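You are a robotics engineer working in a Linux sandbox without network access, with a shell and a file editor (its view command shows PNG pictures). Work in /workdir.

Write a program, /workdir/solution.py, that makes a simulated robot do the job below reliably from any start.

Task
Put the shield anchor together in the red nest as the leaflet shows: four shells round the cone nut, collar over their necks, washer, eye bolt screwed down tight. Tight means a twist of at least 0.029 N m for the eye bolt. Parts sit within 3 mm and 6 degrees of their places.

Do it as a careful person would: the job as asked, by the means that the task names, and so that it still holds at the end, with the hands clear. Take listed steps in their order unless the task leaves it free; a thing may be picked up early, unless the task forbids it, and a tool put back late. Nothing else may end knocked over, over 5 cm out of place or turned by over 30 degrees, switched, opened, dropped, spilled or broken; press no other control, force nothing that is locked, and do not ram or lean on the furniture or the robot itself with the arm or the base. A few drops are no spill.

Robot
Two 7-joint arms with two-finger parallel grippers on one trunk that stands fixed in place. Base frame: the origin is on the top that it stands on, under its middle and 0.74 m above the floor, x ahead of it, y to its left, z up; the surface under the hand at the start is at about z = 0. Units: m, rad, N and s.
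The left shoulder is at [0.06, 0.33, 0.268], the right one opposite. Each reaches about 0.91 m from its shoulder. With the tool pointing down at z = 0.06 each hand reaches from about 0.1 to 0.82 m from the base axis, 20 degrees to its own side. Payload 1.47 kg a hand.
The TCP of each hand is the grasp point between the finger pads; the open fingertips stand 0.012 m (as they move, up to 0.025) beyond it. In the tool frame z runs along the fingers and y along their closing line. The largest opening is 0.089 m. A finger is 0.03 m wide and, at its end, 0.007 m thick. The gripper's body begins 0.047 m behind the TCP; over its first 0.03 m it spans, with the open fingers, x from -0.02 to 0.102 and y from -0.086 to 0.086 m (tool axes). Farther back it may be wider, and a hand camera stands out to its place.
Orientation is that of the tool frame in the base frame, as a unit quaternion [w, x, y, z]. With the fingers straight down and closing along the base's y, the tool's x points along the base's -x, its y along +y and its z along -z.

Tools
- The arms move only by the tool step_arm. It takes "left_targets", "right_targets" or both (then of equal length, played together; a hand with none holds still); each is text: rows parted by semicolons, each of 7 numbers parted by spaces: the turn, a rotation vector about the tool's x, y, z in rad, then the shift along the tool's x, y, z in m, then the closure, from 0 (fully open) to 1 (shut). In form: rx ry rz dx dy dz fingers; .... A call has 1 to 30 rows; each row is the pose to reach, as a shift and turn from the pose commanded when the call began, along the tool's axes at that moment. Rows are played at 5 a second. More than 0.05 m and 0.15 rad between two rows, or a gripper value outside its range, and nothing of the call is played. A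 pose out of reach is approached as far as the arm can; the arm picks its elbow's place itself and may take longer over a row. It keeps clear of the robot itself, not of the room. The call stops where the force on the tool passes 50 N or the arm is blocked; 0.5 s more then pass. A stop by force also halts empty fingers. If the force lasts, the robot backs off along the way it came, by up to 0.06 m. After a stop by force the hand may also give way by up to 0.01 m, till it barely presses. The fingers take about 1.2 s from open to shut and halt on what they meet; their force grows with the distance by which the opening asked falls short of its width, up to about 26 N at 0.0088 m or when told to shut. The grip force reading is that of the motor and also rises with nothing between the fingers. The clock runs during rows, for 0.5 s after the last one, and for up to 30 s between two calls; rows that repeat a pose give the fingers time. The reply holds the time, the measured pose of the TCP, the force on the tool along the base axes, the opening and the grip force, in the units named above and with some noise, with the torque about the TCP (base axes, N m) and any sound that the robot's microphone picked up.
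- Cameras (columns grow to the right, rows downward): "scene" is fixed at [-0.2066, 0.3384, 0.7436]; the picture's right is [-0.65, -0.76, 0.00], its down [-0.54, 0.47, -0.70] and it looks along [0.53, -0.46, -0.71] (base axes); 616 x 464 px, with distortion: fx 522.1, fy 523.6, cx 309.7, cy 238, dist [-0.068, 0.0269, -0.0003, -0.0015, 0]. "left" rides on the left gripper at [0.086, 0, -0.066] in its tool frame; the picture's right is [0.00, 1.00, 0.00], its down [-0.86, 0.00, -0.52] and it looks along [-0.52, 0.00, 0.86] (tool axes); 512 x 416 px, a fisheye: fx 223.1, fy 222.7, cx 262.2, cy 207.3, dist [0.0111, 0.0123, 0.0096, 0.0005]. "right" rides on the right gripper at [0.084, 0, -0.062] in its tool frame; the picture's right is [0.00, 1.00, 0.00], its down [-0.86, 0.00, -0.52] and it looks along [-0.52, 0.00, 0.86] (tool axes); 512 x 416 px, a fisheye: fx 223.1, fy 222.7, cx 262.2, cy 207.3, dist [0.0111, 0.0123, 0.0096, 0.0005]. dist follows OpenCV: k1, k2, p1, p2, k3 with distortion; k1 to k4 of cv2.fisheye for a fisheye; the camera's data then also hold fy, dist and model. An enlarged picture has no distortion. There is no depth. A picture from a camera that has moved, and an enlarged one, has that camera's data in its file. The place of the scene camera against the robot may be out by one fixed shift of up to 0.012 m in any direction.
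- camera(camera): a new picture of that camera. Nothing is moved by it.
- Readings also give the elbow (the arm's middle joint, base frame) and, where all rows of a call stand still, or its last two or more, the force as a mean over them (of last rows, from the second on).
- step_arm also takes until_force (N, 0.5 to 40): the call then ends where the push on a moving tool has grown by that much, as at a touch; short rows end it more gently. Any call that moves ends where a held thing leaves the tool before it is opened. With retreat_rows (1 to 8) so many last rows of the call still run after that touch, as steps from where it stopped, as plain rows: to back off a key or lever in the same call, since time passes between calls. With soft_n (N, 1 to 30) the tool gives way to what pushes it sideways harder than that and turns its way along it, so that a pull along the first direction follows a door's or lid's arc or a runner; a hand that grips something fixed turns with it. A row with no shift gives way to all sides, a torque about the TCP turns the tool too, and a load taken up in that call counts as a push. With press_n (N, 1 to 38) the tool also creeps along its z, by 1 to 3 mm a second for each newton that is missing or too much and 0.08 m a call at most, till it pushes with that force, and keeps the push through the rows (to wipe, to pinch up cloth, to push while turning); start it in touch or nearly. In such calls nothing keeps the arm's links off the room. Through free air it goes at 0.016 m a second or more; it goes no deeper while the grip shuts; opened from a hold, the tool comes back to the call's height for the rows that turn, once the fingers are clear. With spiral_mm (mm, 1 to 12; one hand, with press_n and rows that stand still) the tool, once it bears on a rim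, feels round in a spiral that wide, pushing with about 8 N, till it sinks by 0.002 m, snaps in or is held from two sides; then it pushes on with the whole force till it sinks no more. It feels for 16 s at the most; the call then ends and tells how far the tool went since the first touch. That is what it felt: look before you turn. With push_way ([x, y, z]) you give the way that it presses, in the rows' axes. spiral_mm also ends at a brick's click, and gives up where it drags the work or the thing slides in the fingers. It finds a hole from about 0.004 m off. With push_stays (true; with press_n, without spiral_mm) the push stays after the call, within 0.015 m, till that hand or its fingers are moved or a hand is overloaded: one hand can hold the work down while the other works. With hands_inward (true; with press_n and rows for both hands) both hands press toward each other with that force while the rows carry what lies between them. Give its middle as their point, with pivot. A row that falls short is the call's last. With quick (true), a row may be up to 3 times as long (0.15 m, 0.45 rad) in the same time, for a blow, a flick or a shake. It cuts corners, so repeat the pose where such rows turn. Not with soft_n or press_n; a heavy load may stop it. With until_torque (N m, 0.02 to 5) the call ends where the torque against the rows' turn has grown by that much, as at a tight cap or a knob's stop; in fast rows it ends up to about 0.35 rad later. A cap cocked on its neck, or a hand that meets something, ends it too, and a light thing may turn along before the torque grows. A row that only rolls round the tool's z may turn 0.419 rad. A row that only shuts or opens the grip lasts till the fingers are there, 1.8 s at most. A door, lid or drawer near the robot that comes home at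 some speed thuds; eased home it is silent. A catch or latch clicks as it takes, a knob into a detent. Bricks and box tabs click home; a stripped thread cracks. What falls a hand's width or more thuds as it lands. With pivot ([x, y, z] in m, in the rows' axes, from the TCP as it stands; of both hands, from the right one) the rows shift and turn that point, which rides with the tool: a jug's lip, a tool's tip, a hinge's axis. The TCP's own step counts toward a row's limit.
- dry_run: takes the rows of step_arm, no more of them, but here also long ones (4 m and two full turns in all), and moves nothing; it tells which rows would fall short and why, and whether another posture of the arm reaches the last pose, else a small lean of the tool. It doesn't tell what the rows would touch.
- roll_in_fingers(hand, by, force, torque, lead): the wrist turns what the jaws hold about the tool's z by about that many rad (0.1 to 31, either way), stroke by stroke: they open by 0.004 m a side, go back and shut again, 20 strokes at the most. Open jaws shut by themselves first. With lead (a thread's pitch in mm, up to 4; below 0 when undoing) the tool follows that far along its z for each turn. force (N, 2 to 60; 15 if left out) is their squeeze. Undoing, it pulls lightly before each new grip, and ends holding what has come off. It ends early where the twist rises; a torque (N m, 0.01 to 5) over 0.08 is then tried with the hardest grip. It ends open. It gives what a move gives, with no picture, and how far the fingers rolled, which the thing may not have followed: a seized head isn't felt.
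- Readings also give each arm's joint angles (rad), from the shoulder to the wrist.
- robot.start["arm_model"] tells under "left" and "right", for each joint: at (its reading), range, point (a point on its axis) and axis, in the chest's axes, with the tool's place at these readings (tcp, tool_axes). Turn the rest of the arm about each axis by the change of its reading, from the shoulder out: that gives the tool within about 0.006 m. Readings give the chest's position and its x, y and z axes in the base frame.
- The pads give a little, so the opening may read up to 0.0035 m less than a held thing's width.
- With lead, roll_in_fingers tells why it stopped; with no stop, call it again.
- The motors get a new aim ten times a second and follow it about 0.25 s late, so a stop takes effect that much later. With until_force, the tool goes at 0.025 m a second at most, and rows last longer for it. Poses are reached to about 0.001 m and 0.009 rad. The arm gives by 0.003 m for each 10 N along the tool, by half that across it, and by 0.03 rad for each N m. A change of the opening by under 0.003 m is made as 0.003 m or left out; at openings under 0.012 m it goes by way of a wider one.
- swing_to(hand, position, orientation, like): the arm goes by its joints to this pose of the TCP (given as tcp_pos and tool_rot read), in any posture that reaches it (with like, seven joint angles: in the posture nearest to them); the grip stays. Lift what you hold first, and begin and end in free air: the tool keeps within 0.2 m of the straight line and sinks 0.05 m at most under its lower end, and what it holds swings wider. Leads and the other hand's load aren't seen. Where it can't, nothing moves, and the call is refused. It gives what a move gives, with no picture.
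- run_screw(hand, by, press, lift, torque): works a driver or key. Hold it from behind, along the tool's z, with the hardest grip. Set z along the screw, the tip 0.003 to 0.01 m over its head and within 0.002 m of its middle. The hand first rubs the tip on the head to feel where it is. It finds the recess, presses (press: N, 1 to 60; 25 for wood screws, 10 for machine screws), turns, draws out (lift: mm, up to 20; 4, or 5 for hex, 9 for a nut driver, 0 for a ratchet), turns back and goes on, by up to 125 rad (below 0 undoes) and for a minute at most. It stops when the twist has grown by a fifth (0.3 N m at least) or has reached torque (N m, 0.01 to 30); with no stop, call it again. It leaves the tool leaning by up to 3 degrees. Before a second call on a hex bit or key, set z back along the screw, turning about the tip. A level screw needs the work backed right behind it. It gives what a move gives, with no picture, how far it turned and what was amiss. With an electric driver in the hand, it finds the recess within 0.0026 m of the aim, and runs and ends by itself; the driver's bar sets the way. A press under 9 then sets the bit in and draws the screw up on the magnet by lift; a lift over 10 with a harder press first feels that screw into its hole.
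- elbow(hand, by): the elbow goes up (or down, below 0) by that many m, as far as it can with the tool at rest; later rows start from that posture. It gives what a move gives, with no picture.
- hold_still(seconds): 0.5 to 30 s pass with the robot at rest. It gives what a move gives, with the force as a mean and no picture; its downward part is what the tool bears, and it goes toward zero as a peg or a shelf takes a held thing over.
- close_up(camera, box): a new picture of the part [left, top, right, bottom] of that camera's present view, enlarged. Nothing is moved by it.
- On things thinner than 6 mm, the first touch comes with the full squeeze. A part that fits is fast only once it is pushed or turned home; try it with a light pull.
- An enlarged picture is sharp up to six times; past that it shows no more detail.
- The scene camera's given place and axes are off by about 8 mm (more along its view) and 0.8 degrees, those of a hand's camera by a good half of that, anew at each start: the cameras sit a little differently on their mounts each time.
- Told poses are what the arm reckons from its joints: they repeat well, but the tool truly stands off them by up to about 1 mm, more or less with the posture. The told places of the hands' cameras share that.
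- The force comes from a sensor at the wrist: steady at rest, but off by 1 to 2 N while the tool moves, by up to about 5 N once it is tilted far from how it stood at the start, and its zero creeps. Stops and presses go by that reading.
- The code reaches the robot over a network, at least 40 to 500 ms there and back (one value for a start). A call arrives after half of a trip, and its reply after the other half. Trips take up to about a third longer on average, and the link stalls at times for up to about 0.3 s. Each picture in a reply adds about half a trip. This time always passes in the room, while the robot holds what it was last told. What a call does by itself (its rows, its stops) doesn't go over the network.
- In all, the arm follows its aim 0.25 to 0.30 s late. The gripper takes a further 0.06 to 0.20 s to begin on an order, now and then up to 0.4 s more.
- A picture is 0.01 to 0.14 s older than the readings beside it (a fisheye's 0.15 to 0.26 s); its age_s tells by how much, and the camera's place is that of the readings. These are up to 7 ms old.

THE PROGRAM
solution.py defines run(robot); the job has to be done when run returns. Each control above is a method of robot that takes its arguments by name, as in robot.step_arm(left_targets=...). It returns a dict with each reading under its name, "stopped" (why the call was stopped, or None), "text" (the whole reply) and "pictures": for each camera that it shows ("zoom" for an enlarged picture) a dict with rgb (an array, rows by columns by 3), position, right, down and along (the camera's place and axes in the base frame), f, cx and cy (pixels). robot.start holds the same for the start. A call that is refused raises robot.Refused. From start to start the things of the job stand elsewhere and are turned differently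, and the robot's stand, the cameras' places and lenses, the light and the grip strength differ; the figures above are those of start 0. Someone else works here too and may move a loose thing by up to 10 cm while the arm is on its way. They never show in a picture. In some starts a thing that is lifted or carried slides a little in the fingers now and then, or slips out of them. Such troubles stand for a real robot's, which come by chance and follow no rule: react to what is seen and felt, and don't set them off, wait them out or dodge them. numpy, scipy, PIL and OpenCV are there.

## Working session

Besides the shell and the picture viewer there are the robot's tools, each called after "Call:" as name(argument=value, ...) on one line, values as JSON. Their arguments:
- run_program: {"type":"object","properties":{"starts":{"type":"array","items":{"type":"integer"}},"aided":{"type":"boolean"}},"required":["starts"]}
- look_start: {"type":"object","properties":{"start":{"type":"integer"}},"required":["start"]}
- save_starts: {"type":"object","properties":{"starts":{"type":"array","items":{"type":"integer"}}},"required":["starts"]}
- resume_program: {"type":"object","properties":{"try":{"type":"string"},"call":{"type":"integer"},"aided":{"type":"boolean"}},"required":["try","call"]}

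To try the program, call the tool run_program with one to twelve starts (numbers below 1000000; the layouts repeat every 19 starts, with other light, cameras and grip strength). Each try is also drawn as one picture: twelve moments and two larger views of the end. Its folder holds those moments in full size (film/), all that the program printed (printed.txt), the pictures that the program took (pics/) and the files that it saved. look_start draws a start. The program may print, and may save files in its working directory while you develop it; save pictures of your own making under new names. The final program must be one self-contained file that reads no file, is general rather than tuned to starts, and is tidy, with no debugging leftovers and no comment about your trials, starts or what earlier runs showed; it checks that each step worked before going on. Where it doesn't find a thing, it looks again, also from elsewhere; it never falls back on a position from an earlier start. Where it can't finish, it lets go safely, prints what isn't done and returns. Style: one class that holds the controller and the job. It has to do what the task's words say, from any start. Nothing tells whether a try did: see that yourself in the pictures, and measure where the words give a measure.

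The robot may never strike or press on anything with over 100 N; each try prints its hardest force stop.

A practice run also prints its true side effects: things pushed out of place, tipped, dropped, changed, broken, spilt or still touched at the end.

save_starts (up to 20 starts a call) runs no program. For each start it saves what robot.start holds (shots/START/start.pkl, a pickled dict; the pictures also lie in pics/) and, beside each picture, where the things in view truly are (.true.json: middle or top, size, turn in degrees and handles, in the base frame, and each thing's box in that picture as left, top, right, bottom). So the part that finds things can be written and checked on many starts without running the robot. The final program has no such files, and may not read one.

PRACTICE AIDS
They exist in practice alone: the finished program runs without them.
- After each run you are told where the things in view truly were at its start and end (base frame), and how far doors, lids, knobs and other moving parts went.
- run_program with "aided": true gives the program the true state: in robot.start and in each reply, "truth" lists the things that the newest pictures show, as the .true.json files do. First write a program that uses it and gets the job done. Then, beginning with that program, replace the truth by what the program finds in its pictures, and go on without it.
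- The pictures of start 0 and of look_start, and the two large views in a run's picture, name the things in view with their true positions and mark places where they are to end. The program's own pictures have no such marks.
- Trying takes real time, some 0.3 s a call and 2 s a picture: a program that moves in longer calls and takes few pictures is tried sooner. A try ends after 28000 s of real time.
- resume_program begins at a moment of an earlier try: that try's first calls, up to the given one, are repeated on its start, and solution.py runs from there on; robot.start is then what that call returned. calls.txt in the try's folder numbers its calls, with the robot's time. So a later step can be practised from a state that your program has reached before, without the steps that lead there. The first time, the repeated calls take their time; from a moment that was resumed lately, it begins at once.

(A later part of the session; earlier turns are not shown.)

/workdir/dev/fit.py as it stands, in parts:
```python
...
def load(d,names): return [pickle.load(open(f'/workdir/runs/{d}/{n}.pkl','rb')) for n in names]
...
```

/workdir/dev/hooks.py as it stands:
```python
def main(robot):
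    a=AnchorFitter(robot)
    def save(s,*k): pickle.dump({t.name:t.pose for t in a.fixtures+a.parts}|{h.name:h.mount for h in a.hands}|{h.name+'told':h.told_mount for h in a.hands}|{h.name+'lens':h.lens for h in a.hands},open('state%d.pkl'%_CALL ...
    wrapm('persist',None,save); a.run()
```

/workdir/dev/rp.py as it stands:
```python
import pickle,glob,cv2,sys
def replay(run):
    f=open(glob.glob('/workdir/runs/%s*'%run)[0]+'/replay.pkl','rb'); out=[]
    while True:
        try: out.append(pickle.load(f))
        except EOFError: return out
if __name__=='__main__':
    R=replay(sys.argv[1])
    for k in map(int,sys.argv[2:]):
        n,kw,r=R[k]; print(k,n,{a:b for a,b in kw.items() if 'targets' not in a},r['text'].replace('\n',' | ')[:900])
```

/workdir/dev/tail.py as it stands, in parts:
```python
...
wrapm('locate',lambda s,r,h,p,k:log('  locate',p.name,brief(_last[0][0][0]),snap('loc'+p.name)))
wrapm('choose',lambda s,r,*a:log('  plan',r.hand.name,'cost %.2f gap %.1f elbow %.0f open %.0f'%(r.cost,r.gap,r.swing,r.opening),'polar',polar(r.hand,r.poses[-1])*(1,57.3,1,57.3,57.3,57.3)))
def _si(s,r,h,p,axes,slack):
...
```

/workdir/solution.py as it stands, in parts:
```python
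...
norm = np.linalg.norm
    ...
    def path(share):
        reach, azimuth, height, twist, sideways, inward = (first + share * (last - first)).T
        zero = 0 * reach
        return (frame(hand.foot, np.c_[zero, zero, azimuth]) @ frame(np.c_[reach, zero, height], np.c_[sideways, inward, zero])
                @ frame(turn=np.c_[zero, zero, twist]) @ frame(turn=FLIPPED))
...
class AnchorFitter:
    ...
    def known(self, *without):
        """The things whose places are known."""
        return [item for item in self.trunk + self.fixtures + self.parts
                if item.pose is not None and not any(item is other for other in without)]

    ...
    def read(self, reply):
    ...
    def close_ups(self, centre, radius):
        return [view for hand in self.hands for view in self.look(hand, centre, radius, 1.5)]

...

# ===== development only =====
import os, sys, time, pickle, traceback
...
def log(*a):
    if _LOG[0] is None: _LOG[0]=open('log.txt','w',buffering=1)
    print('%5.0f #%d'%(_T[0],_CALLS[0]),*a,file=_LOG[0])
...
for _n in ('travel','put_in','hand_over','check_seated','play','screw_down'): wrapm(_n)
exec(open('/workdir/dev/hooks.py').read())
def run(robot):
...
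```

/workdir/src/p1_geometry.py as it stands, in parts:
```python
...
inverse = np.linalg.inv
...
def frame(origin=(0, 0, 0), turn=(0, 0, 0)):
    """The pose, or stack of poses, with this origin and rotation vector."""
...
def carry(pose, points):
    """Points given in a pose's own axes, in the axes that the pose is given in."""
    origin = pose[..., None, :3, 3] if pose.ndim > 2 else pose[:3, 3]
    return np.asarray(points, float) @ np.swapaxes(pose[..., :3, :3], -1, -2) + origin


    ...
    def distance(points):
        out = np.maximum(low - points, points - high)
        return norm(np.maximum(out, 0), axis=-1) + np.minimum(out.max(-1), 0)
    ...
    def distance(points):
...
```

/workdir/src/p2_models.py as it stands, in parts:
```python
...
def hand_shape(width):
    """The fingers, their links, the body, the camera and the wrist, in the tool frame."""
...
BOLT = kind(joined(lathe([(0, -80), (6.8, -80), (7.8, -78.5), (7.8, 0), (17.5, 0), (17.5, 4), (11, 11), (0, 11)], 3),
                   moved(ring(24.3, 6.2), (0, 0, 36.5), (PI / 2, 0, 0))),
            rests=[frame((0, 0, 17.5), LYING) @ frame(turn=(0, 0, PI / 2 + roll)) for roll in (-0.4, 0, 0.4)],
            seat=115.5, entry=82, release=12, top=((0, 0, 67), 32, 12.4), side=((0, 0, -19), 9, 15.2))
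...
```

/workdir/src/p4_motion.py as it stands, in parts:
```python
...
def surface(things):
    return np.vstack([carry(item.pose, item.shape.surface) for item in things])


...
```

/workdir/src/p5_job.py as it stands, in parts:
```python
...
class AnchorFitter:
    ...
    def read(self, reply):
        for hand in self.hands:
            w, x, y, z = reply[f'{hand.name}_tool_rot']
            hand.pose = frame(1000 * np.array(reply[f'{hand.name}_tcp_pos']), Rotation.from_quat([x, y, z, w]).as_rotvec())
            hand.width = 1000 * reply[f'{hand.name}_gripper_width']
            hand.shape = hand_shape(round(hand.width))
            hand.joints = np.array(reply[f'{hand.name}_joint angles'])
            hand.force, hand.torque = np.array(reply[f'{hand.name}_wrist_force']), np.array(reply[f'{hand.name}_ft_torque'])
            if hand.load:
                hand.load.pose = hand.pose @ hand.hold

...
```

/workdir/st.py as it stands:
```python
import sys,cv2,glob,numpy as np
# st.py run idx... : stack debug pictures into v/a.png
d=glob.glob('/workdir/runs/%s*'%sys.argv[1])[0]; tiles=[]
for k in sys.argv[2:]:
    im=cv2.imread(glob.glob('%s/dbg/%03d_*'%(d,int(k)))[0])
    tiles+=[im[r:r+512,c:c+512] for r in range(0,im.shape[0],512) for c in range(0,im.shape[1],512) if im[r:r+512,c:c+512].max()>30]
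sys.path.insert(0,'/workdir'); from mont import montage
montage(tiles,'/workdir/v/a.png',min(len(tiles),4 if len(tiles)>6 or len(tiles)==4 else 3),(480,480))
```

```bash
cd /workdir; sed -n 1,22p runs/023_start0/log.txt | cut -c1-190; sed -n 96,135p runs/023_start0/log.txt | cut -c1-190;  sed -n 135,200p runs/023_start12/log.txt | cut -c1-190
```

```text
    2 #2 INSTALL cone nut
    2 #2 survey for cone nut
   30 #11   cal left 0.87 [-4.5  1.  -4.2  0.2  0.1  0.2]
   40 #16   cal right 0.93 [ -2.6   2.8 -17.4   0.1   0.3   0.5]
   67 #36    search COLLAR [252.7  -7.5  13.1] tilt(-75.6 -14.3 +0) hd-166 m0.69/16 M0.81 [1]
   67 #40    search BOLT [333.9 -50.6  17.3] tilt(-60.6 -29.4 +0) hd-151 m0.52/403 M1.14 [2]
   67 #40    search NUT [323.5 -56.2  13.7] tilt(63.3 25.7 +0) hd26 m0.49/317 M0.89 [3]
   67 #42    search NUT [357.7  27.1  -0.3] tilt(-0.2 0.0 +1) hd1 m0.80/335 M1.56 [4]
   67 #42    leaflet [445.6 -79.9  -0.2] tilt(-0.0 -0.1 +1) hd2 m0.00/0
   67 #42    nest [266.1  -6.6  -0.2] tilt(-0.1 0.1 +1) hd0 m0.74/535
   67 #42    bolt holder [ 234.5 -156.1   -0.4] tilt(-0.1 -0.0 +1) hd-109 m0.88/331
   67 #42    shell holder [230.9 147.5  -0.3] tilt(-0.0 -0.0 +1) hd153 m0.79/351
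   67 #42    cone nut [357.7  27.1  -0.3] tilt(-0.2 0.0 +1) hd1 m0.00/0
   67 #42    shell 1 [284.6 156.1  13.7] tilt(-0.3 -0.2 +1) hd153 m0.00/0
   67 #42    shell 2 [255.6  99.   13.7] tilt(-0.2 -0.1 +1) hd153 m0.00/0
   67 #42    shell 3 [224.  187.2  13.7] tilt(-0.1 -0.2 +1) hd155 m0.00/0
   67 #42    shell 4 [194.8 129.8  13.7] tilt(-0.2 -0.1 +1) hd152 m0.00/0
   67 #42    collar [252.7  -7.5  13.1] tilt(-75.6 -14.3 +0) hd-166 m0.00/0
   67 #42    washer [ 189.4 -176.4   22.5] tilt(-0.1 0.1 +1) hd-109 m0.00/0
   67 #42    eye bolt [333.9 -50.6  17.3] tilt(-60.6 -29.4 +0) hd-151 m0.00/0
  106 #45   plan left cost 0.22 gap 30.0 open 34 polar [424.6 -45.5  49.6 -13.3   0.1  -0.1]
  115 #49   locate cone nut [355.2  27.1  -0.3] tilt(-0.9 1.4 +1) hd-0 m0.78/165 [5]
  426 #261 INSTALL collar
  437 #263 TROUBLE in choose : no hand has a clear way there 
  437 #263 RECOVER collar False
  437 #264   plan left cost 1.39 gap 30.0 open 89 polar [346.4 -25.7 271.2  85.7  -0.   -0. ]
  440 #266   plan right cost 1.38 gap 30.0 open 89 polar [340.8  23.7 271.2 -83.7  -0.    0. ]
  443 #270   sight collar [264.7  -6.1  99.3] tilt(0.0 -0.4 +1) hd114 m0.35/332 nest [264.7  -6.3  -0.4] tilt(0.1 -0.0 +1) hd0 m0.75/367  [27]
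  443 #270       tops [ 0.2 -0.4 47.7]/0.50 [  9.1   0.5 110.2]/0.94 [ -8.8   0.5 109.9]/0.86 [  0.1   9.3 109.8]/0.84 [  0.5  -7.8 110.1]/0.82
  443 #270 INSTALL collar
  443 #270 survey for collar
  496 #296    search COLLAR [ 276.3 -293.6    0.3] tilt(-0.0 -0.0 +1) hd-9 m0.47/330 M1.21 [28]
  496 #298    search BOLT [334.1 -50.8  17.5] tilt(-60.6 -29.4 +0) hd-151 m0.51/403 M1.12 [29]
  496 #298    search COLLAR [290.  -78.6  13.1] tilt(-58.2 -31.5 +0) hd-148 m0.48/288 M1.06 [30]
  570 #321    search COLLAR [ 275.8 -293.4    0. ] tilt(0.2 0.1 +1) hd-1 m0.72/173 M1.75 [31]
  570 #323    search BOLT [333.8 -51.   17.4] tilt(-60.7 -29.3 +0) hd-151 m0.68/403 M1.29 [32]
  570 #323    leaflet [445.9 -79.4  -0. ] tilt(-0.0 -0.0 +1) hd2 m0.00/0
  570 #323    nest [266.   -6.6  -0.2] tilt(-0.0 0.0 +1) hd0 m0.63/413
  570 #323    bolt holder [ 234.5 -156.2   -0.4] tilt(-0.1 -0.0 +1) hd-109 m0.81/339
  570 #323    shell holder [229.7 148.1  -0.4] tilt(-0.0 -0.0 +1) hd153 m0.80/161
  570 #323    cone nut [264.8  -6.5  12.3] tilt(0.1 -0.3 +1) hd90 m0.50/2
  570 #323    shell 1 [264.7  -6.4  17.8] tilt(0.3 0.7 +1) hd-3 m0.94/144
  570 #323    shell 2 [263.6  -6.4  17.4] tilt(0.6 0.3 +1) hd179 m0.86/113
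  570 #323    shell 3 [264.1  -5.9  17.5] tilt(0.2 0.2 +1) hd87 m0.84/129
  570 #323    shell 4 [264.5  -6.6  17.6] tilt(0.2 0.7 +1) hd-87 m0.82/108
  570 #323    collar [ 275.8 -293.4    0. ] tilt(0.2 0.1 +1) hd-1 m0.35/332
  570 #323    washer [ 189.4 -176.7   22.5] tilt(-0.1 0.1 +1) hd-109 m0.00/0
  570 #323    eye bolt [333.8 -51.   17.4] tilt(-60.7 -29.3 +0) hd-151 m0.00/0
  597 #326   plan right cost 0.47 gap 26.5 open 41 polar [219.    9.6  26.8  49.5  -0.1   0.2]
  604 #329   locate collar [ 274.8 -290.9    0. ] tilt(-0.1 0.5 +1) hd2 m0.84/171 [33]
  604 #330   plan right cost 0.36 gap 22.2 open 41 polar [218.3  10.4  26.8  51.3  -0.5   0. ]
  616 #337   locate collar [ 273.9 -291.1    0.1] tilt(0.1 0.2 +1) hd3 m0.91/165 [34]
  627 #344   took collar top right w26.0
  627 #345   plan right cost 0.19 gap 30.0 open 0 polar [383.4  57.5 126.1 -72.4  -0.    0. ]
  631 #347   plan left cost 1.39 gap 30.0 open 89 polar [347.7 -25.6 271.2  85.6  -0.   -0. ]
  634 #351   sight collar [266.3  -6.7 130.6] tilt(-0.2 -0.2 +1) hd-73 m0.85/191 nest [266.4  -6.6  -0.6] tilt(-0.0 0.1 +1) hd0 m0.82/444 slid [ 1.3  0.8 -0.2  0.2  0.2  1.6] [35]
  634 #351       tops [-1.   0.1 47.8]/0.67 [  8.7  -0.1 110.4]/0.87 [ -9.    0.5 110.1]/0.67 [  0.2   9.  109.9]/0.80 [  0.2  -8.4 110.1]/0.81
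  643 #355   release right [266.3  -5.9  98.9] tilt(-0.2 -0.1 +1) hd-75 m0.85/191 F [-0.9 -0.7  4.7]
  646 #360   sight collar [267.   -6.7  99.7] tilt(0.6 0.3 +1) hd-75 m0.79/424 nest [266.6  -7.1  -0.7] tilt(0.0 0.1 +1) hd0 m0.77/474  [36]
  646 #360       tops [-1.  -0.  47.9]/0.45 [  8.7   0.1 110.6]/0.91 [ -9.    0.8 110.4]/0.75 [ -0.1   9.  110. ]/0.80 [ -0.1  -8.3 110.2]/0.72
  646 #360 INSTALL washer
  658 #363   plan left cost 0.85 gap 6.3 open 45 polar [522.9 -75.7  42.2  11.7   0.1  -0.1]
  610 #350 INSTALL eye bolt
  622 #353   plan left cost 0.72 gap 10.2 open 30 polar [391.9 -64.7  37.3  30.8  18.   -2.2]
  628 #355   locate eye bolt [243.9 -30.8  18. ] tilt(58.7 -31.1 +0) hd-31 m0.54/188 [36]
  628 #356   plan left cost 0.59 gap 10.2 open 30 polar [392.8 -64.9  36.9  31.2  19.3  -4. ]
  640 #362    stop: stopped in row 5 (left hand): the force on the tool changed by as much as was asked; the commanded pose now lies on the 
  640 #362   touched; to go [ 1.1  0.6 -4.8] tcp z 43.5
  640 #362 TROUBLE in take : the fingers met something on the way to the eye bolt 
  640 #362 RECOVER eye bolt False
  640 #362   release left  F [-0.7  0.1  0.9]
  642 #363 INSTALL eye bolt
  642 #363 survey for eye bolt
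  689 #384    search BOLT [245.1 -29.4  17.9] tilt(57.8 -30.9 +0) hd-31 m0.61/388 M1.18 [37]
  689 #384    leaflet [437.7  -7.2  -0.2] tilt(-0.0 0.0 +1) hd-0 m0.00/0
  689 #384    nest [266.   46.1  -0.2] tilt(0.3 -0.2 +1) hd0 m0.71/438
  689 #384    bolt holder [ 341.7 -171.    -0.3] tilt(0.1 0.0 +1) hd-90 m0.71/34
  689 #384    shell holder [219.2 170.2  -0. ] tilt(-0.1 0.1 +1) hd-151 m0.90/166
  689 #384    cone nut [265.5  44.7  12.7] tilt(1.0 -0.7 +1) hd60 m0.60/5
  689 #384    shell 1 [266.6  46.1  17.7] tilt(0.1 -0.3 +1) hd1 m0.86/214
  689 #384    shell 2 [266.1  45.2  17.7] tilt(0.4 0.3 +1) hd180 m0.70/105
  689 #384    shell 3 [267.1  44.9  18.1] tilt(-0.2 0.2 +1) hd94 m0.79/176
  689 #384    shell 4 [266.5  45.6  17.3] tilt(-0.2 -0.1 +1) hd-88 m0.84/112
  689 #384    collar [266.5  46.2  99.9] tilt(-0.1 -0.3 +1) hd29 m0.74/108
  689 #384    washer [267.3  45.8 111.3] tilt(-0.4 -0.4 +1) hd-106 m0.81/305
  689 #384    eye bolt [245.1 -29.4  17.9] tilt(57.8 -30.9 +0) hd-31 m0.00/0
  712 #387   plan right cost 0.88 gap 10.9 open 30 polar [348.7  61.   38.1 -95.4  -9.8 -13.4]
  717 #389   locate eye bolt [245.3 -29.9  17.5] tilt(57.9 -30.2 +0) hd-31 m0.65/188 [38]
  717 #390   plan right cost 0.70 gap 11.2 open 30 polar [348.2  60.8  38.2 -94.8  -7.9 -13.5]
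  728 #395    stop: stopped in row 4 (right hand): the force on the tool changed by as much as was asked; the commanded pose now lies on the
  728 #395   touched; to go [ 1.9  1.1 -6.5] tcp z 46.7
  728 #395 TROUBLE in take : the fingers met something on the way to the eye bolt 
  728 #395 RECOVER eye bolt False
  728 #395   release right  F [-1.  -0.7  0. ]
  730 #396 INSTALL eye bolt
  730 #396 survey for eye bolt
  777 #417    search BOLT [245.8 -28.7  18.7] tilt(57.7 -30.8 +0) hd-31 m0.63/389 M1.15 [39]
  777 #417    leaflet [437.7  -7.3  -0.3] tilt(-0.0 0.0 +1) hd-0 m0.00/0
  777 #417    nest [265.7  46.   -0. ] tilt(0.3 -0.3 +1) hd0 m0.70/429
  777 #417    bolt holder [ 341.7 -171.2   -0.2] tilt(0.0 -0.1 +1) hd-90 m0.71/34
  777 #417    shell holder [219.2 170.   -0.2] tilt(0.0 0.0 +1) hd-151 m0.90/166
  777 #417    cone nut [265.5  44.7  12.7] tilt(1.0 -0.7 +1) hd60 m0.60/5
  777 #417    shell 1 [266.6  46.1  17.7] tilt(0.1 -0.3 +1) hd1 m0.86/214
  777 #417    shell 2 [266.1  45.2  17.7] tilt(0.4 0.3 +1) hd180 m0.70/105
  777 #417    shell 3 [267.1  44.9  18.1] tilt(-0.2 0.2 +1) hd94 m0.79/176
  777 #417    shell 4 [266.5  45.6  17.3] tilt(-0.2 -0.1 +1) hd-88 m0.84/112
  777 #417    collar [266.5  46.2  99.9] tilt(-0.1 -0.3 +1) hd29 m0.74/108
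  777 #417    washer [267.3  45.8 111.3] tilt(-0.4 -0.4 +1) hd-106 m0.81/305
  777 #417    eye bolt [245.8 -28.7  18.7] tilt(57.7 -30.8 +0) hd-31 m0.00/0
  797 #420   plan left cost 1.12 gap 11.3 open 30 polar [393.7 -64.8  34.6  31.3  19.5  22.6]
  804 #423   locate eye bolt [245.5 -32.   18.9] tilt(57.7 -31.2 +0) hd-32 m0.66/186 [40]
  804 #424   plan left cost 0.89 gap 12.1 open 30 polar [396.2 -65.   34.4  31.6  20.1  21.7]
  816 #431   locate eye bolt [246.2 -33.   18.9] tilt(57.6 -31.3 +0) hd-32 m0.74/172 [41]
  827 #438   took eye bolt side left w15.1
  827 #439   plan left cost 0.88 gap 30.0 open 0 polar [422.5 -39.9 200.  -57.5 -75.9 -48.3]
  833 #442   plan right cost 0.42 gap 13.8 open 27 polar [405.8  40.7 277.8 -60.5   0.    0. ]
  838 #446   locate eye bolt [369.4 -66.9 217.5] tilt(-0.2 -0.7 +1) hd-24 m0.76/338 [42]
  838 #447   plan right cost 0.26 gap 14.5 open 27 polar [405.5  40.3 276.5 -64.7   0.4  -0.6]
  846 #455   locate eye bolt [368.9 -67.1 216.9] tilt(-0.8 -0.3 +1) hd-23 m0.77/304 [43]
  854 #460   release left [369.1 -66.7 216.9] tilt(-0.8 -0.3 +1) hd-23 m0.00/0 F [-0.5  0.6 -3.2]
  858 #462   took eye bolt top right w12.5
  866 #465   plan right cost 0.29 gap 30.0 open 0 polar [427.1  61.6 186.2 -44.2  -0.    0. ]
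  869 #467   plan left cost 1.35 gap 30.0 open 89 polar [325.8 -17.5 271.2  77.5  -0.   -0. ]
  872 #472   sight eye bolt [270.   46.8 218.5] tilt(-0.3 -0.2 +1) hd17 m0.82/371 nest [266.5  46.7  -0.1] tilt(0.3 -0.3 +1) hd0 m0.77/546 slid [ 2.2  0.3  1.6 -0.1 -0.1 -0.3] [44]
  872 #472       tops [ 2.9 -1.7 47.8]/0.67 [ 12.1   0.5 109.8]/0.69 [ -3.8   0.3 110. ]/0.63 [  0.3   7.8 110.3]/0.79 [  0.7  -8.4 109.5]/0.73 [  3.    0.5 112. ]/0.47 [  1.8   0.  114.8]/0
  887 #477    stop: stopped in row 16 (right hand): the force on the tool changed by as much as was asked; the commanded pose now lies on th
  887 #477   touched; to go [-0.5  0.3 -2.9] tcp z 185.6
  887 #477   release right [266.9  46.4 128.3] tilt(0.1 -0.0 +1) hd15 m0.82/371 F [ 0.3 -0.8 -2.1]
```

```bash
cd /workdir; cat dev/t_search.py dev/common.py; nproc; ls shots/8/pics; python -c "
import json;print(json.load(open('/workdir/shots/8/pics/000_scene.true.json')))" | cut -c1-900; ls runs/023_start8 | head -30
```

```text
from lib import *
def cells(st,x0=50): return grid(np.arange(x0,660,st),np.arange(-400,450,st))
for s in map(int,sys.argv[1:]):
    D=data(s); V=views_of(s,('start','back','park')); T=truth(s); world=[thing('t',MAST_FOOT,frame()),thing('t',MAST,frame()),thing('t',ARM_FOOT,frame((60,330,0))),thing('t',ARM_FOOT,frame((60,-330,0)))]; o=[]; t0=time.time()
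    for name,k,tn,c in (('L',LEAFLET,'shield anchor leaflet',(96,0,0)),('N',NEST,None,0),('BH',BOLT_HOLDER,'eye bolt holder',(0,0,0)),('SH',SHELL_HOLDER,'shell holder',(0,0,0))):
        t=search(k,grid(np.arange(280,620,16),np.arange(-300,300,16)) if k is LEAFLET else cells(k.step),V,V,world)
        if not t.match: o.append(name+' NONE'); continue
        world.append(t)
        if k is SHELL_HOLDER: world+=[thing('s',SHELL,t.pose@p) for p in SHELL_SLOTS]
        if k is BOLT_HOLDER: world.append(thing('w',WASHER,t.pose@WASHER_PEG))
        e=norm(carry(t.pose,c)[:2]-np.array(T[tn]['centre'][:2])*1000) if tn else norm(t.pose[:2,3]-D['nest'][:2])
        o.append('%s e%.0f m%.2f'%(name,e,t.match))
    t1=time.time(); P=brass_patches(V,world); t2=time.time()
    for p in P:
        d={n:norm(p-np.array(T[n]['centre'][:2])*1000,axis=1).min() for n in ('eye bolt','cone nut','shield collar')}
        o.append(','.join(n[-4:] for n in d if d[n]<8)+':%d'%len(p) if min(d.values())<8 else 'X%s:%d'%(p.mean(0).round(),len(p)))
    print(s,'|'.join(o),'%.0f+%.0fs'%(t1-t0,t2-t1),flush=True)
    cv2.imwrite('/workdir/v/s%d.png'%s,np.hstack([draw(v,world[4:],scale=1.5) for v in V if v.tag=='back']))
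def restore(robot,run,seated=8):
    st=pickle.load(open('/workdir/runs/%s/state.pkl'%run,'rb'))
    s0=robot.start; pics={h:st[h+'lens'] for h in('left','right')}
    robot.start=dict(s0,pictures=pics); a=AnchorFitter(robot)
    for t in a.fixtures+a.parts: t.pose=st[t.name]
    for t in a.parts[:seated]: t.seated=True
    for h in a.hands: h.mount,h.told_mount,h.calibrated,h.opening=st[h.name],st[h.name+'told'],True,h.width
    return a
def truth(robot,cam='scene'):
    r=robot.camera(camera=cam); log('  TRUTH',[(t['name'][-6:],t['centre'][2],t['yaw']) for t in r['truth'] if t['name'] in('shield shell','cone nut','eye bolt','thick washer','shield collar')])
2
000_left.json
000_left.png
000_left.true.json
000_right.json
000_right.png
000_right.true.json
000_scene.json
000_scene.png
000_scene.true.json
{'time_s': 0.0, 'things': [{'name': 'cone nut', 'centre': [0.198, 0.144, 0.018], 'size': [0.026, 0.026, 0.035], 'yaw': 37.0, 'tilt': 0, 'foot_top_z': [0.0, 0.035], 'box': [244, 264, 258, 280]}, {'name': 'shield shell', 'centre': [0.35, 0.264, 0.06], 'size': [0.007, 0.017, 0.092], 'yaw': -145.0, 'tilt': 0, 'foot_top_z': [0.014, 0.106], 'box': [170, 181, 186, 201]}, {'name': 'shield shell', 'centre': [0.386, 0.212, 0.06], 'size': [0.007, 0.017, 0.092], 'yaw': -145.0, 'tilt': 0, 'foot_top_z': [0.014, 0.106], 'box': [197, 160, 212, 182]}, {'name': 'shield shell', 'centre': [0.406, 0.303, 0.06], 'size': [0.007, 0.017, 0.092], 'yaw': -145.0, 'tilt': 0, 'foot_top_z': [0.014, 0.106], 'box': [148, 155, 165, 177]}, {'name': 'shield shell', 'centre': [0.442, 0.25, 0.06], 'size': [0.007, 0.017, 0.092], 'yaw': -145.0, 'tilt': 0, 'foot_top_z': [0.014, 0.106], 'box': [176, 134, 192, 157]}, {'name': 'sh
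calls.txt
dbg
film
film.png
log.txt
pics
printed.txt
replay.pkl
solution.py
state109.pkl
state2.pkl
state203.pkl
state244.pkl
state288.pkl
state331.pkl
state369.pkl
state406.pkl
state508.pkl
```

```bash
cd /workdir; cat > dev/t_survey.py <<'E'
import sys,pickle,glob,json,cv2,time,copy
sys.path.insert(0,'/workdir/dev')
from rp import replay
cv2.setNumThreads(1)
class Done(BaseException): pass
class Fake:
    class Refused(Exception): pass
    def __init__(s,R): s.R=R; s.k=0; s.start=s.dec(R[0][2])
    def dec(s,r):
        r=dict(r)
        if r.get('pictures'): r['pictures']={k:dict(p,rgb=cv2.imdecode(p['rgb'],1)) for k,p in r['pictures'].items()}
        return r
    def __getattr__(s,name):
        def call(**kw):
            s.k+=1
            if s.k>=len(s.R) or s.R[s.k][0]!=name: raise Done()
            return s.dec(s.R[s.k][2])
        return call
for run in sys.argv[1:]:
    src=open('/workdir/runs/%s/solution.py'%run).read().split('# ===== development only')[0]; G={}; exec(src,G); np=G['np']; norm=np.linalg.norm
    start=int(run.split('start')[1])%19
    T={t['name']:np.array(t['centre'][:2])*1000 for f in glob.glob('/workdir/shots/%d/pics/*.true.json'%start) for t in json.load(open(f))['things']}
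    rob=Fake(replay(run)); A=G['AnchorFitter']; orig=A.find_on_table; n=[0]
    nsurv=open('/workdir/runs/%s/log.txt'%run).read().count('survey for')
    out=[]
    def fot(s,wide):
        k=rob.k
        for cells in G['brass_patches'](wide,s.known()):
            views=s.close_ups(np.r_[cells.mean(0),10],norm(np.ptp(cells,axis=0))/2+15)
            if views:
                res=[]
                for nm in('BOLT','SHELL','NUT','WASHER','COLLAR'):
                    f=G['search'](G[nm],cells,wide,views,s.known())
                    if f.match>.35: res.append('%s m%.2f M%.2f n%d'%(nm,f.match,f.merit,f.seen))
                d={q[-4:]:norm(cells-T[q],axis=1).min() for q in('eye bolt','cone nut','shield collar') if q in T}
                print(run,'#%d'%k,[q for q in d if d[q]<8],cells.mean(0).round(),len(cells),'views',len(views),*res,sep=' | ',flush=True)
        rob.k=k; orig(s,wide)
        raise Done()
    A.find_on_table=fot
    try: A(rob).run()
    except Done: pass
E
cd dev; (OMP_NUM_THREADS=1 timeout 560 python t_survey.py 023_start0 023_start1 023_start3 023_start4 023_start6 023_start7 020_start2 > /tmp/a.txt 2>&1 &  OMP_NUM_THREADS=1 timeout 560 python t_survey.py 023_start8 023_start10 023_start11 023_start12 023_start18 020_start5 020_start0 > /tmp/b.txt 2>&1; wait); cat /tmp/a.txt /tmp/b.txt
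```

```text
023_start0 | #34 | [] | [240. -22.] | 140 | views | 2 | COLLAR m0.69 M0.81 n16
023_start0 | #34 | ['llar'] | [ 273. -294.] | 124 | views | 2 | COLLAR m0.46 M1.17 n329
023_start0 | #34 | ['bolt'] | [327. -56.] | 852 | views | 2 | BOLT m0.52 M1.14 n403 | SHELL m0.53 M0.87 n285 | NUT m0.49 M0.89 n317 | WASHER m0.40 M0.68 n233 | COLLAR m0.41 M1.03 n314
023_start0 | #34 | [' nut'] | [356.  27.] | 140 | views | 2 | NUT m0.80 M1.56 n335
023_start1 | #34 | [' nut'] | [212.  -8.] | 147 | views | 2 | NUT m0.86 M1.79 n332
023_start1 | #34 | ['llar'] | [ 230. -261.] | 149 | views | 2 | COLLAR m0.81 M1.73 n328
023_start1 | #34 | ['bolt'] | [447. -32.] | 856 | views | 2 | BOLT m0.76 M1.37 n405 | SHELL m0.76 M1.28 n282 | NUT m0.42 M0.76 n304 | COLLAR m0.64 M1.19 n314
023_start3 | #34 | ['llar'] | [280. -43.] | 148 | views | 2 | WASHER m0.38 M1.11 n234 | COLLAR m0.74 M1.72 n331
023_start3 | #34 | [' nut'] | [372.   6.] | 160 | views | 2 | NUT m0.81 M1.58 n339 | COLLAR m0.44 M1.08 n321
023_start3 | #34 | ['bolt'] | [ 435. -215.] | 815 | views | 1 | BOLT m0.51 M1.17 n210 | SHELL m0.65 M1.23 n133 | NUT m0.42 M0.93 n148 | WASHER m0.36 M0.63 n121 | COLLAR m0.52 M1.10 n151
023_start4 | #34 | ['bolt'] | [  60. -125.] | 784 | views | 2 | BOLT m0.70 M1.28 n423 | SHELL m0.52 M0.87 n317 | NUT m0.42 M0.67 n325 | WASHER m0.36 M0.62 n233 | COLLAR m0.43 M0.81 n298
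023_start4 | #34 | ['llar'] | [ 96. -58.] | 159 | views | 2 | COLLAR m0.79 M1.60 n331
023_start4 | #34 | [' nut'] | [400. -14.] | 150 | views | 2 | NUT m0.79 M1.56 n332 | WASHER m0.36 M0.80 n234 | COLLAR m0.47 M1.04 n321
023_start6 | #34 | ['bolt'] | [ 267. -113.] | 856 | views | 2 | BOLT m0.67 M1.28 n403 | SHELL m0.38 M0.72 n459 | NUT m0.46 M0.76 n300 | WASHER m0.39 M0.82 n236 | COLLAR m0.40 M0.99 n297
023_start6 | #34 | ['llar'] | [250. -29.] | 142 | views | 2 | WASHER m0.37 M1.00 n237 | COLLAR m0.56 M1.49 n329
023_start6 | #34 | [] | [291.  98.] | 190 | views | 2 | COLLAR m0.87 M0.90 n142
023_start6 | #34 | [' nut'] | [308.  12.] | 153 | views | 2 | NUT m0.59 M1.35 n333 | WASHER m0.37 M0.85 n234 | COLLAR m0.44 M1.11 n323
023_start7 | #33 | ['bolt'] | [182.  16.] | 847 | views | 2 | BOLT m0.63 M1.31 n392 | SHELL m0.45 M0.82 n460 | COLLAR m0.50 M0.97 n302
023_start7 | #33 | ['llar'] | [154. 185.] | 162 | views | 2 | COLLAR m0.79 M1.69 n327
023_start7 | #33 | [' nut'] | [ 243. -194.] | 133 | views | 2 | NUT m0.56 M1.36 n333
020_start2 | #28 | ['llar'] | [221. -43.] | 148 | views | 2 | WASHER m0.36 M1.04 n234 | COLLAR m0.80 M1.77 n330
020_start2 | #28 | ['bolt'] | [ 412. -202.] | 892 | views | 2 | BOLT m0.55 M1.11 n377 | SHELL m0.45 M0.87 n339 | NUT m0.45 M0.89 n251 | WASHER m0.48 M0.79 n211 | COLLAR m0.46 M1.07 n309
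020_start2 | #28 | [' nut'] | [393.  89.] | 148 | views | 2 | NUT m0.83 M1.71 n338 | COLLAR m0.36 M1.08 n328
023_start8 | #33 | [] | [ 338. -493.] | 1254 | views | 1 | SHELL m0.78 M1.25 n185 | NUT m0.56 M0.87 n163 | COLLAR m0.60 M0.91 n145
023_start8 | #33 | [' nut'] | [198. 145.] | 148 | views | 2 | NUT m0.81 M1.72 n331
023_start8 | #33 | ['llar'] | [261.  77.] | 164 | views | 2 | COLLAR m0.82 M1.89 n338
023_start8 | #33 | ['bolt'] | [371.  52.] | 894 | views | 2 | BOLT m0.67 M1.40 n405 | SHELL m0.49 M0.93 n281 | NUT m0.45 M0.82 n301 | COLLAR m0.41 M1.01 n289
023_start10 | #34 | ['bolt'] | [111. -74.] | 866 | views | 2 | BOLT m0.68 M1.33 n402 | SHELL m0.67 M1.19 n284 | NUT m0.46 M0.79 n304 | WASHER m0.40 M0.69 n233 | COLLAR m0.42 M0.83 n280
023_start10 | #34 | ['llar'] | [393.   5.] | 160 | views | 2 | WASHER m0.41 M1.00 n234 | COLLAR m0.77 M1.65 n332
023_start10 | #34 | [' nut'] | [ 444. -195.] | 149 | views | 1 | NUT m0.82 M1.77 n172 | WASHER m0.41 M1.09 n121 | COLLAR m0.56 M1.35 n169
023_start11 | #34 | ['llar'] | [215.  30.] | 166 | views | 2 | COLLAR m0.80 M1.93 n331
023_start11 | #34 | [' nut'] | [ 301. -295.] | 150 | views | 2 | NUT m0.82 M1.72 n334
023_start11 | #34 | ['bolt'] | [398. 120.] | 892 | views | 2 | BOLT m0.68 M1.33 n402 | SHELL m0.43 M0.85 n281 | NUT m0.50 M0.90 n323 | COLLAR m0.54 M1.12 n296
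023_start12 | #34 | ['llar'] | [ 74. -65.] | 141 | views | 2 | COLLAR m0.82 M1.48 n331
023_start12 | #34 | ['bolt'] | [250. -29.] | 862 | views | 2 | BOLT m0.63 M1.25 n396 | NUT m0.38 M0.66 n343 | COLLAR m0.38 M0.91 n287
023_start12 | #34 | [' nut'] | [347.  66.] | 154 | views | 2 | NUT m0.83 M1.73 n333
023_start18 | #34 | ['bolt'] | [ -19. -155.] | 605 | views | 2 | BOLT m0.55 M1.04 n385 | SHELL m0.59 M1.11 n304 | NUT m0.38 M0.69 n357 | WASHER m0.42 M0.68 n231 | COLLAR m0.46 M0.95 n305
023_start18 | #34 | [' nut'] | [ 177. -308.] | 155 | views | 2 | NUT m0.86 M1.58 n327
023_start18 | #34 | ['llar'] | [ 243. -191.] | 152 | views | 2 | WASHER m0.39 M1.07 n233 | COLLAR m0.84 M1.76 n335
020_start5 | #27 | ['llar'] | [237.  71.] | 146 | views | 2 | COLLAR m0.53 M1.47 n331
020_start5 | #27 | ['bolt'] | [ 301. -129.] | 811 | views | 2 | BOLT m0.63 M1.23 n391 | SHELL m0.40 M0.79 n465 | NUT m0.37 M0.86 n294 | WASHER m0.37 M0.79 n238 | COLLAR m0.42 M1.02 n283
020_start5 | #27 | [' nut'] | [ 322. -387.] | 224 | views | 1 | NUT m0.81 M1.26 n161 | COLLAR m0.57 M1.33 n160
020_start0 | #28 | ['llar'] | [ 273. -293.] | 133 | views | 2 | COLLAR m0.77 M1.51 n330
020_start0 | #28 | ['bolt'] | [328. -54.] | 843 | views | 2 | BOLT m0.50 M1.12 n403 | SHELL m0.54 M0.87 n285 | NUT m0.43 M0.83 n318 | WASHER m0.45 M0.72 n233 | COLLAR m0.57 M1.11 n296
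020_start0 | #28 | [' nut'] | [357.  28.] | 152 | views | 2 | NUT m0.50 M1.20 n335 | WASHER m0.35 M0.78 n234
```

```bash
cd /workdir; cat > dev/t_touch.py <<'E'
import sys,pickle,glob; sys.path.insert(0,'/workdir/dev')
from rp import replay
for f in sorted(glob.glob('/workdir/src/p[1-4]*.py')): exec(open(f).read())
np.set_printoptions(precision=1,suppress=True,linewidth=200)
for run,st,calls,h in(('023_start8',406,(418,419),'left'),('023_start8',406,(457,458,459,460),'left'),('023_start12',350,(361,362),'left'),('023_start12',350,(394,395),'right'),('023_start12',350,(431,432,433,434),'left')):
    R=replay(run); S=pickle.load(open('/workdir/runs/%s/state%d.pkl'%(run,st),'rb')); B=S['eye bolt']
    print(run,'bolt',B[:3,3],'up in bolt',B[2,:3].round(2))
    for k in calls:
        r=R[k][2]
        if h+'_tcp_pos' not in r: continue
        w,x,y,z=r[h+'_tool_rot']; P=frame(1000*np.array(r[h+'_tcp_pos']),Rotation.from_quat([x,y,z,w]).as_rotvec())
        hs=hand_shape(round(1000*r[h+'_gripper_width'])); pts=carry(inverse(P)@B,BOLT.shape.surface); d=hs.distance(pts); i=d.argmin()
        print('  ',k,R[k][0],'w',r[h+'_gripper_width'],'F',r[h+'_wrist_force'],r[h+'_ft_torque'],'gap %.1f'%d[i],'tool pt',pts[i],'bolt pt',BOLT.shape.surface[i],'bolt origin in tool',(inverse(P)@B)[:3,3],'axis',(inverse(P)@B)[:3,2].round(2)*100,'tips z',carry(P,hs.surface)[:,2].min().round(1))
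E
cd dev; python t_touch.py
```

```text
023_start8 bolt [374.6  55.1  17.3] up in bolt [0. 1. 0.]
   418 step_arm w 0.0303 F [0.4, 0.5, 0.2] [-0.07, 0.05, 0.01] gap 0.8 tool pt [ 14.7 -15.9  24.4] bolt pt [16.5  5.8  0. ] bolt origin in tool [12.2 -1.4 33.9] axis [96. -1. 27.] tips z 14.9
   419 step_arm w 0.0307 F [-0.1, 1.0, 0.8] [-0.11, 0.09, 0.01] gap 0.3 tool pt [ 13.9 -15.6  23.8] bolt pt [16.5  5.8  0. ] bolt origin in tool [11.5 -1.2 33.4] axis [96. -1. 27.] tips z 14.3
023_start8 bolt [374.6  55.1  17.3] up in bolt [0. 1. 0.]
   458 step_arm w 0.03 F [0.6, -1.3, 3.2] [-0.05, 0.1, 0.0] gap 3.9 tool pt [ 18.9 -15.3   6.2] bolt pt [17.2  3.   0. ] bolt origin in tool [19.1 -1.6 17. ] axis [100.  -0.  -1.] tips z 1.8
   459 step_arm w 0.03 F [0.4, -2.3, 3.3] [-0.06, 0.13, 0.0] gap 4.3 tool pt [ 19.3 -14.9   5.9] bolt pt [17.2  3.   0. ] bolt origin in tool [19.5 -1.1 16.7] axis [100.  -0.  -2.] tips z 1.3
   460 step_arm w 0.03 F [0.8, -2.7, 4.1] [-0.09, 0.08, -0.02] gap 5.2 tool pt [ 20.2 -15.5   5.9] bolt pt [17.2  3.   0. ] bolt origin in tool [20.4 -1.8 16.7] axis [100.  -0.  -2.] tips z 1.7
023_start12 bolt [244.4 -28.8  17.8] up in bolt [ 0.3  0.9 -0.1]
   361 step_arm w 0.0304 F [-1.3, 0.5, 0.0] [-0.07, -0.17, -0.04] gap 1.3 tool pt [ 14.7 -14.9  24.9] bolt pt [13.6 11.   0. ] bolt origin in tool [10.7 -1.7 35.8] axis [94.  1. 33.] tips z 17.8
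   362 step_arm w 0.0307 F [-0.7, 0.1, 0.9] [-0.03, -0.15, -0.01] gap -1.1 tool pt [ 13.9 -16.6  21.9] bolt pt [15.3  8.5  0. ] bolt origin in tool [10.6 -1.7 30.5] axis [94.  1. 34.] tips z 12.7
023_start12 bolt [244.4 -28.8  17.8] up in bolt [ 0.3  0.9 -0.1]
   394 step_arm w 0.0307 F [-0.4, -0.8, 0.0] [0.16, -0.08, 0.01] gap 1.9 tool pt [ 13.3 -13.6  23.4] bolt pt [13.6 11.   0. ] bolt origin in tool [10.9 -0.5 34.8] axis [98. -1. 22.] tips z 20.2
   395 step_arm w 0.0307 F [-1.0, -0.7, 0.0] [0.13, -0.15, -0.01] gap -0.2 tool pt [ 12.9 -15.7  22.5] bolt pt [15.3  8.5  0. ] bolt origin in tool [11.1 -0.8 31.5] axis [98. -1. 22.] tips z 17.1
023_start12 bolt [244.4 -28.8  17.8] up in bolt [ 0.3  0.9 -0.1]
   432 step_arm w 0.0299 F [-0.9, 0.1, -0.1] [0.0, -0.13, -0.06] gap 0.1 tool pt [ 15.1 -16.3   9.4] bolt pt [11.6 13.1  0. ] bolt origin in tool [15.7 -2.3 19.9] axis [100.  -3.  -3.] tips z 3.4
   433 step_arm w 0.0299 F [-0.9, -0.1, 0.0] [0.02, -0.14, -0.06] gap 0.1 tool pt [ 15.1 -15.3   8.8] bolt pt [11.6 13.1  0. ] bolt origin in tool [15.8 -1.3 19.2] axis [100.  -3.  -3.] tips z 3.3
   434 step_arm w 0.0299 F [-1.1, 0.0, -0.5] [0.03, -0.18, -0.09] gap -0.6 tool pt [ 14.4 -16.2  12.3] bolt pt [13.6 11.   0. ] bolt origin in tool [14.9 -0.5 20.1] axis [100.  -2.  -3.] tips z 4.1
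```

```bash
cd /workdir; python st.py 023_start12 36 38 40 41
```

```text
(no output)
```

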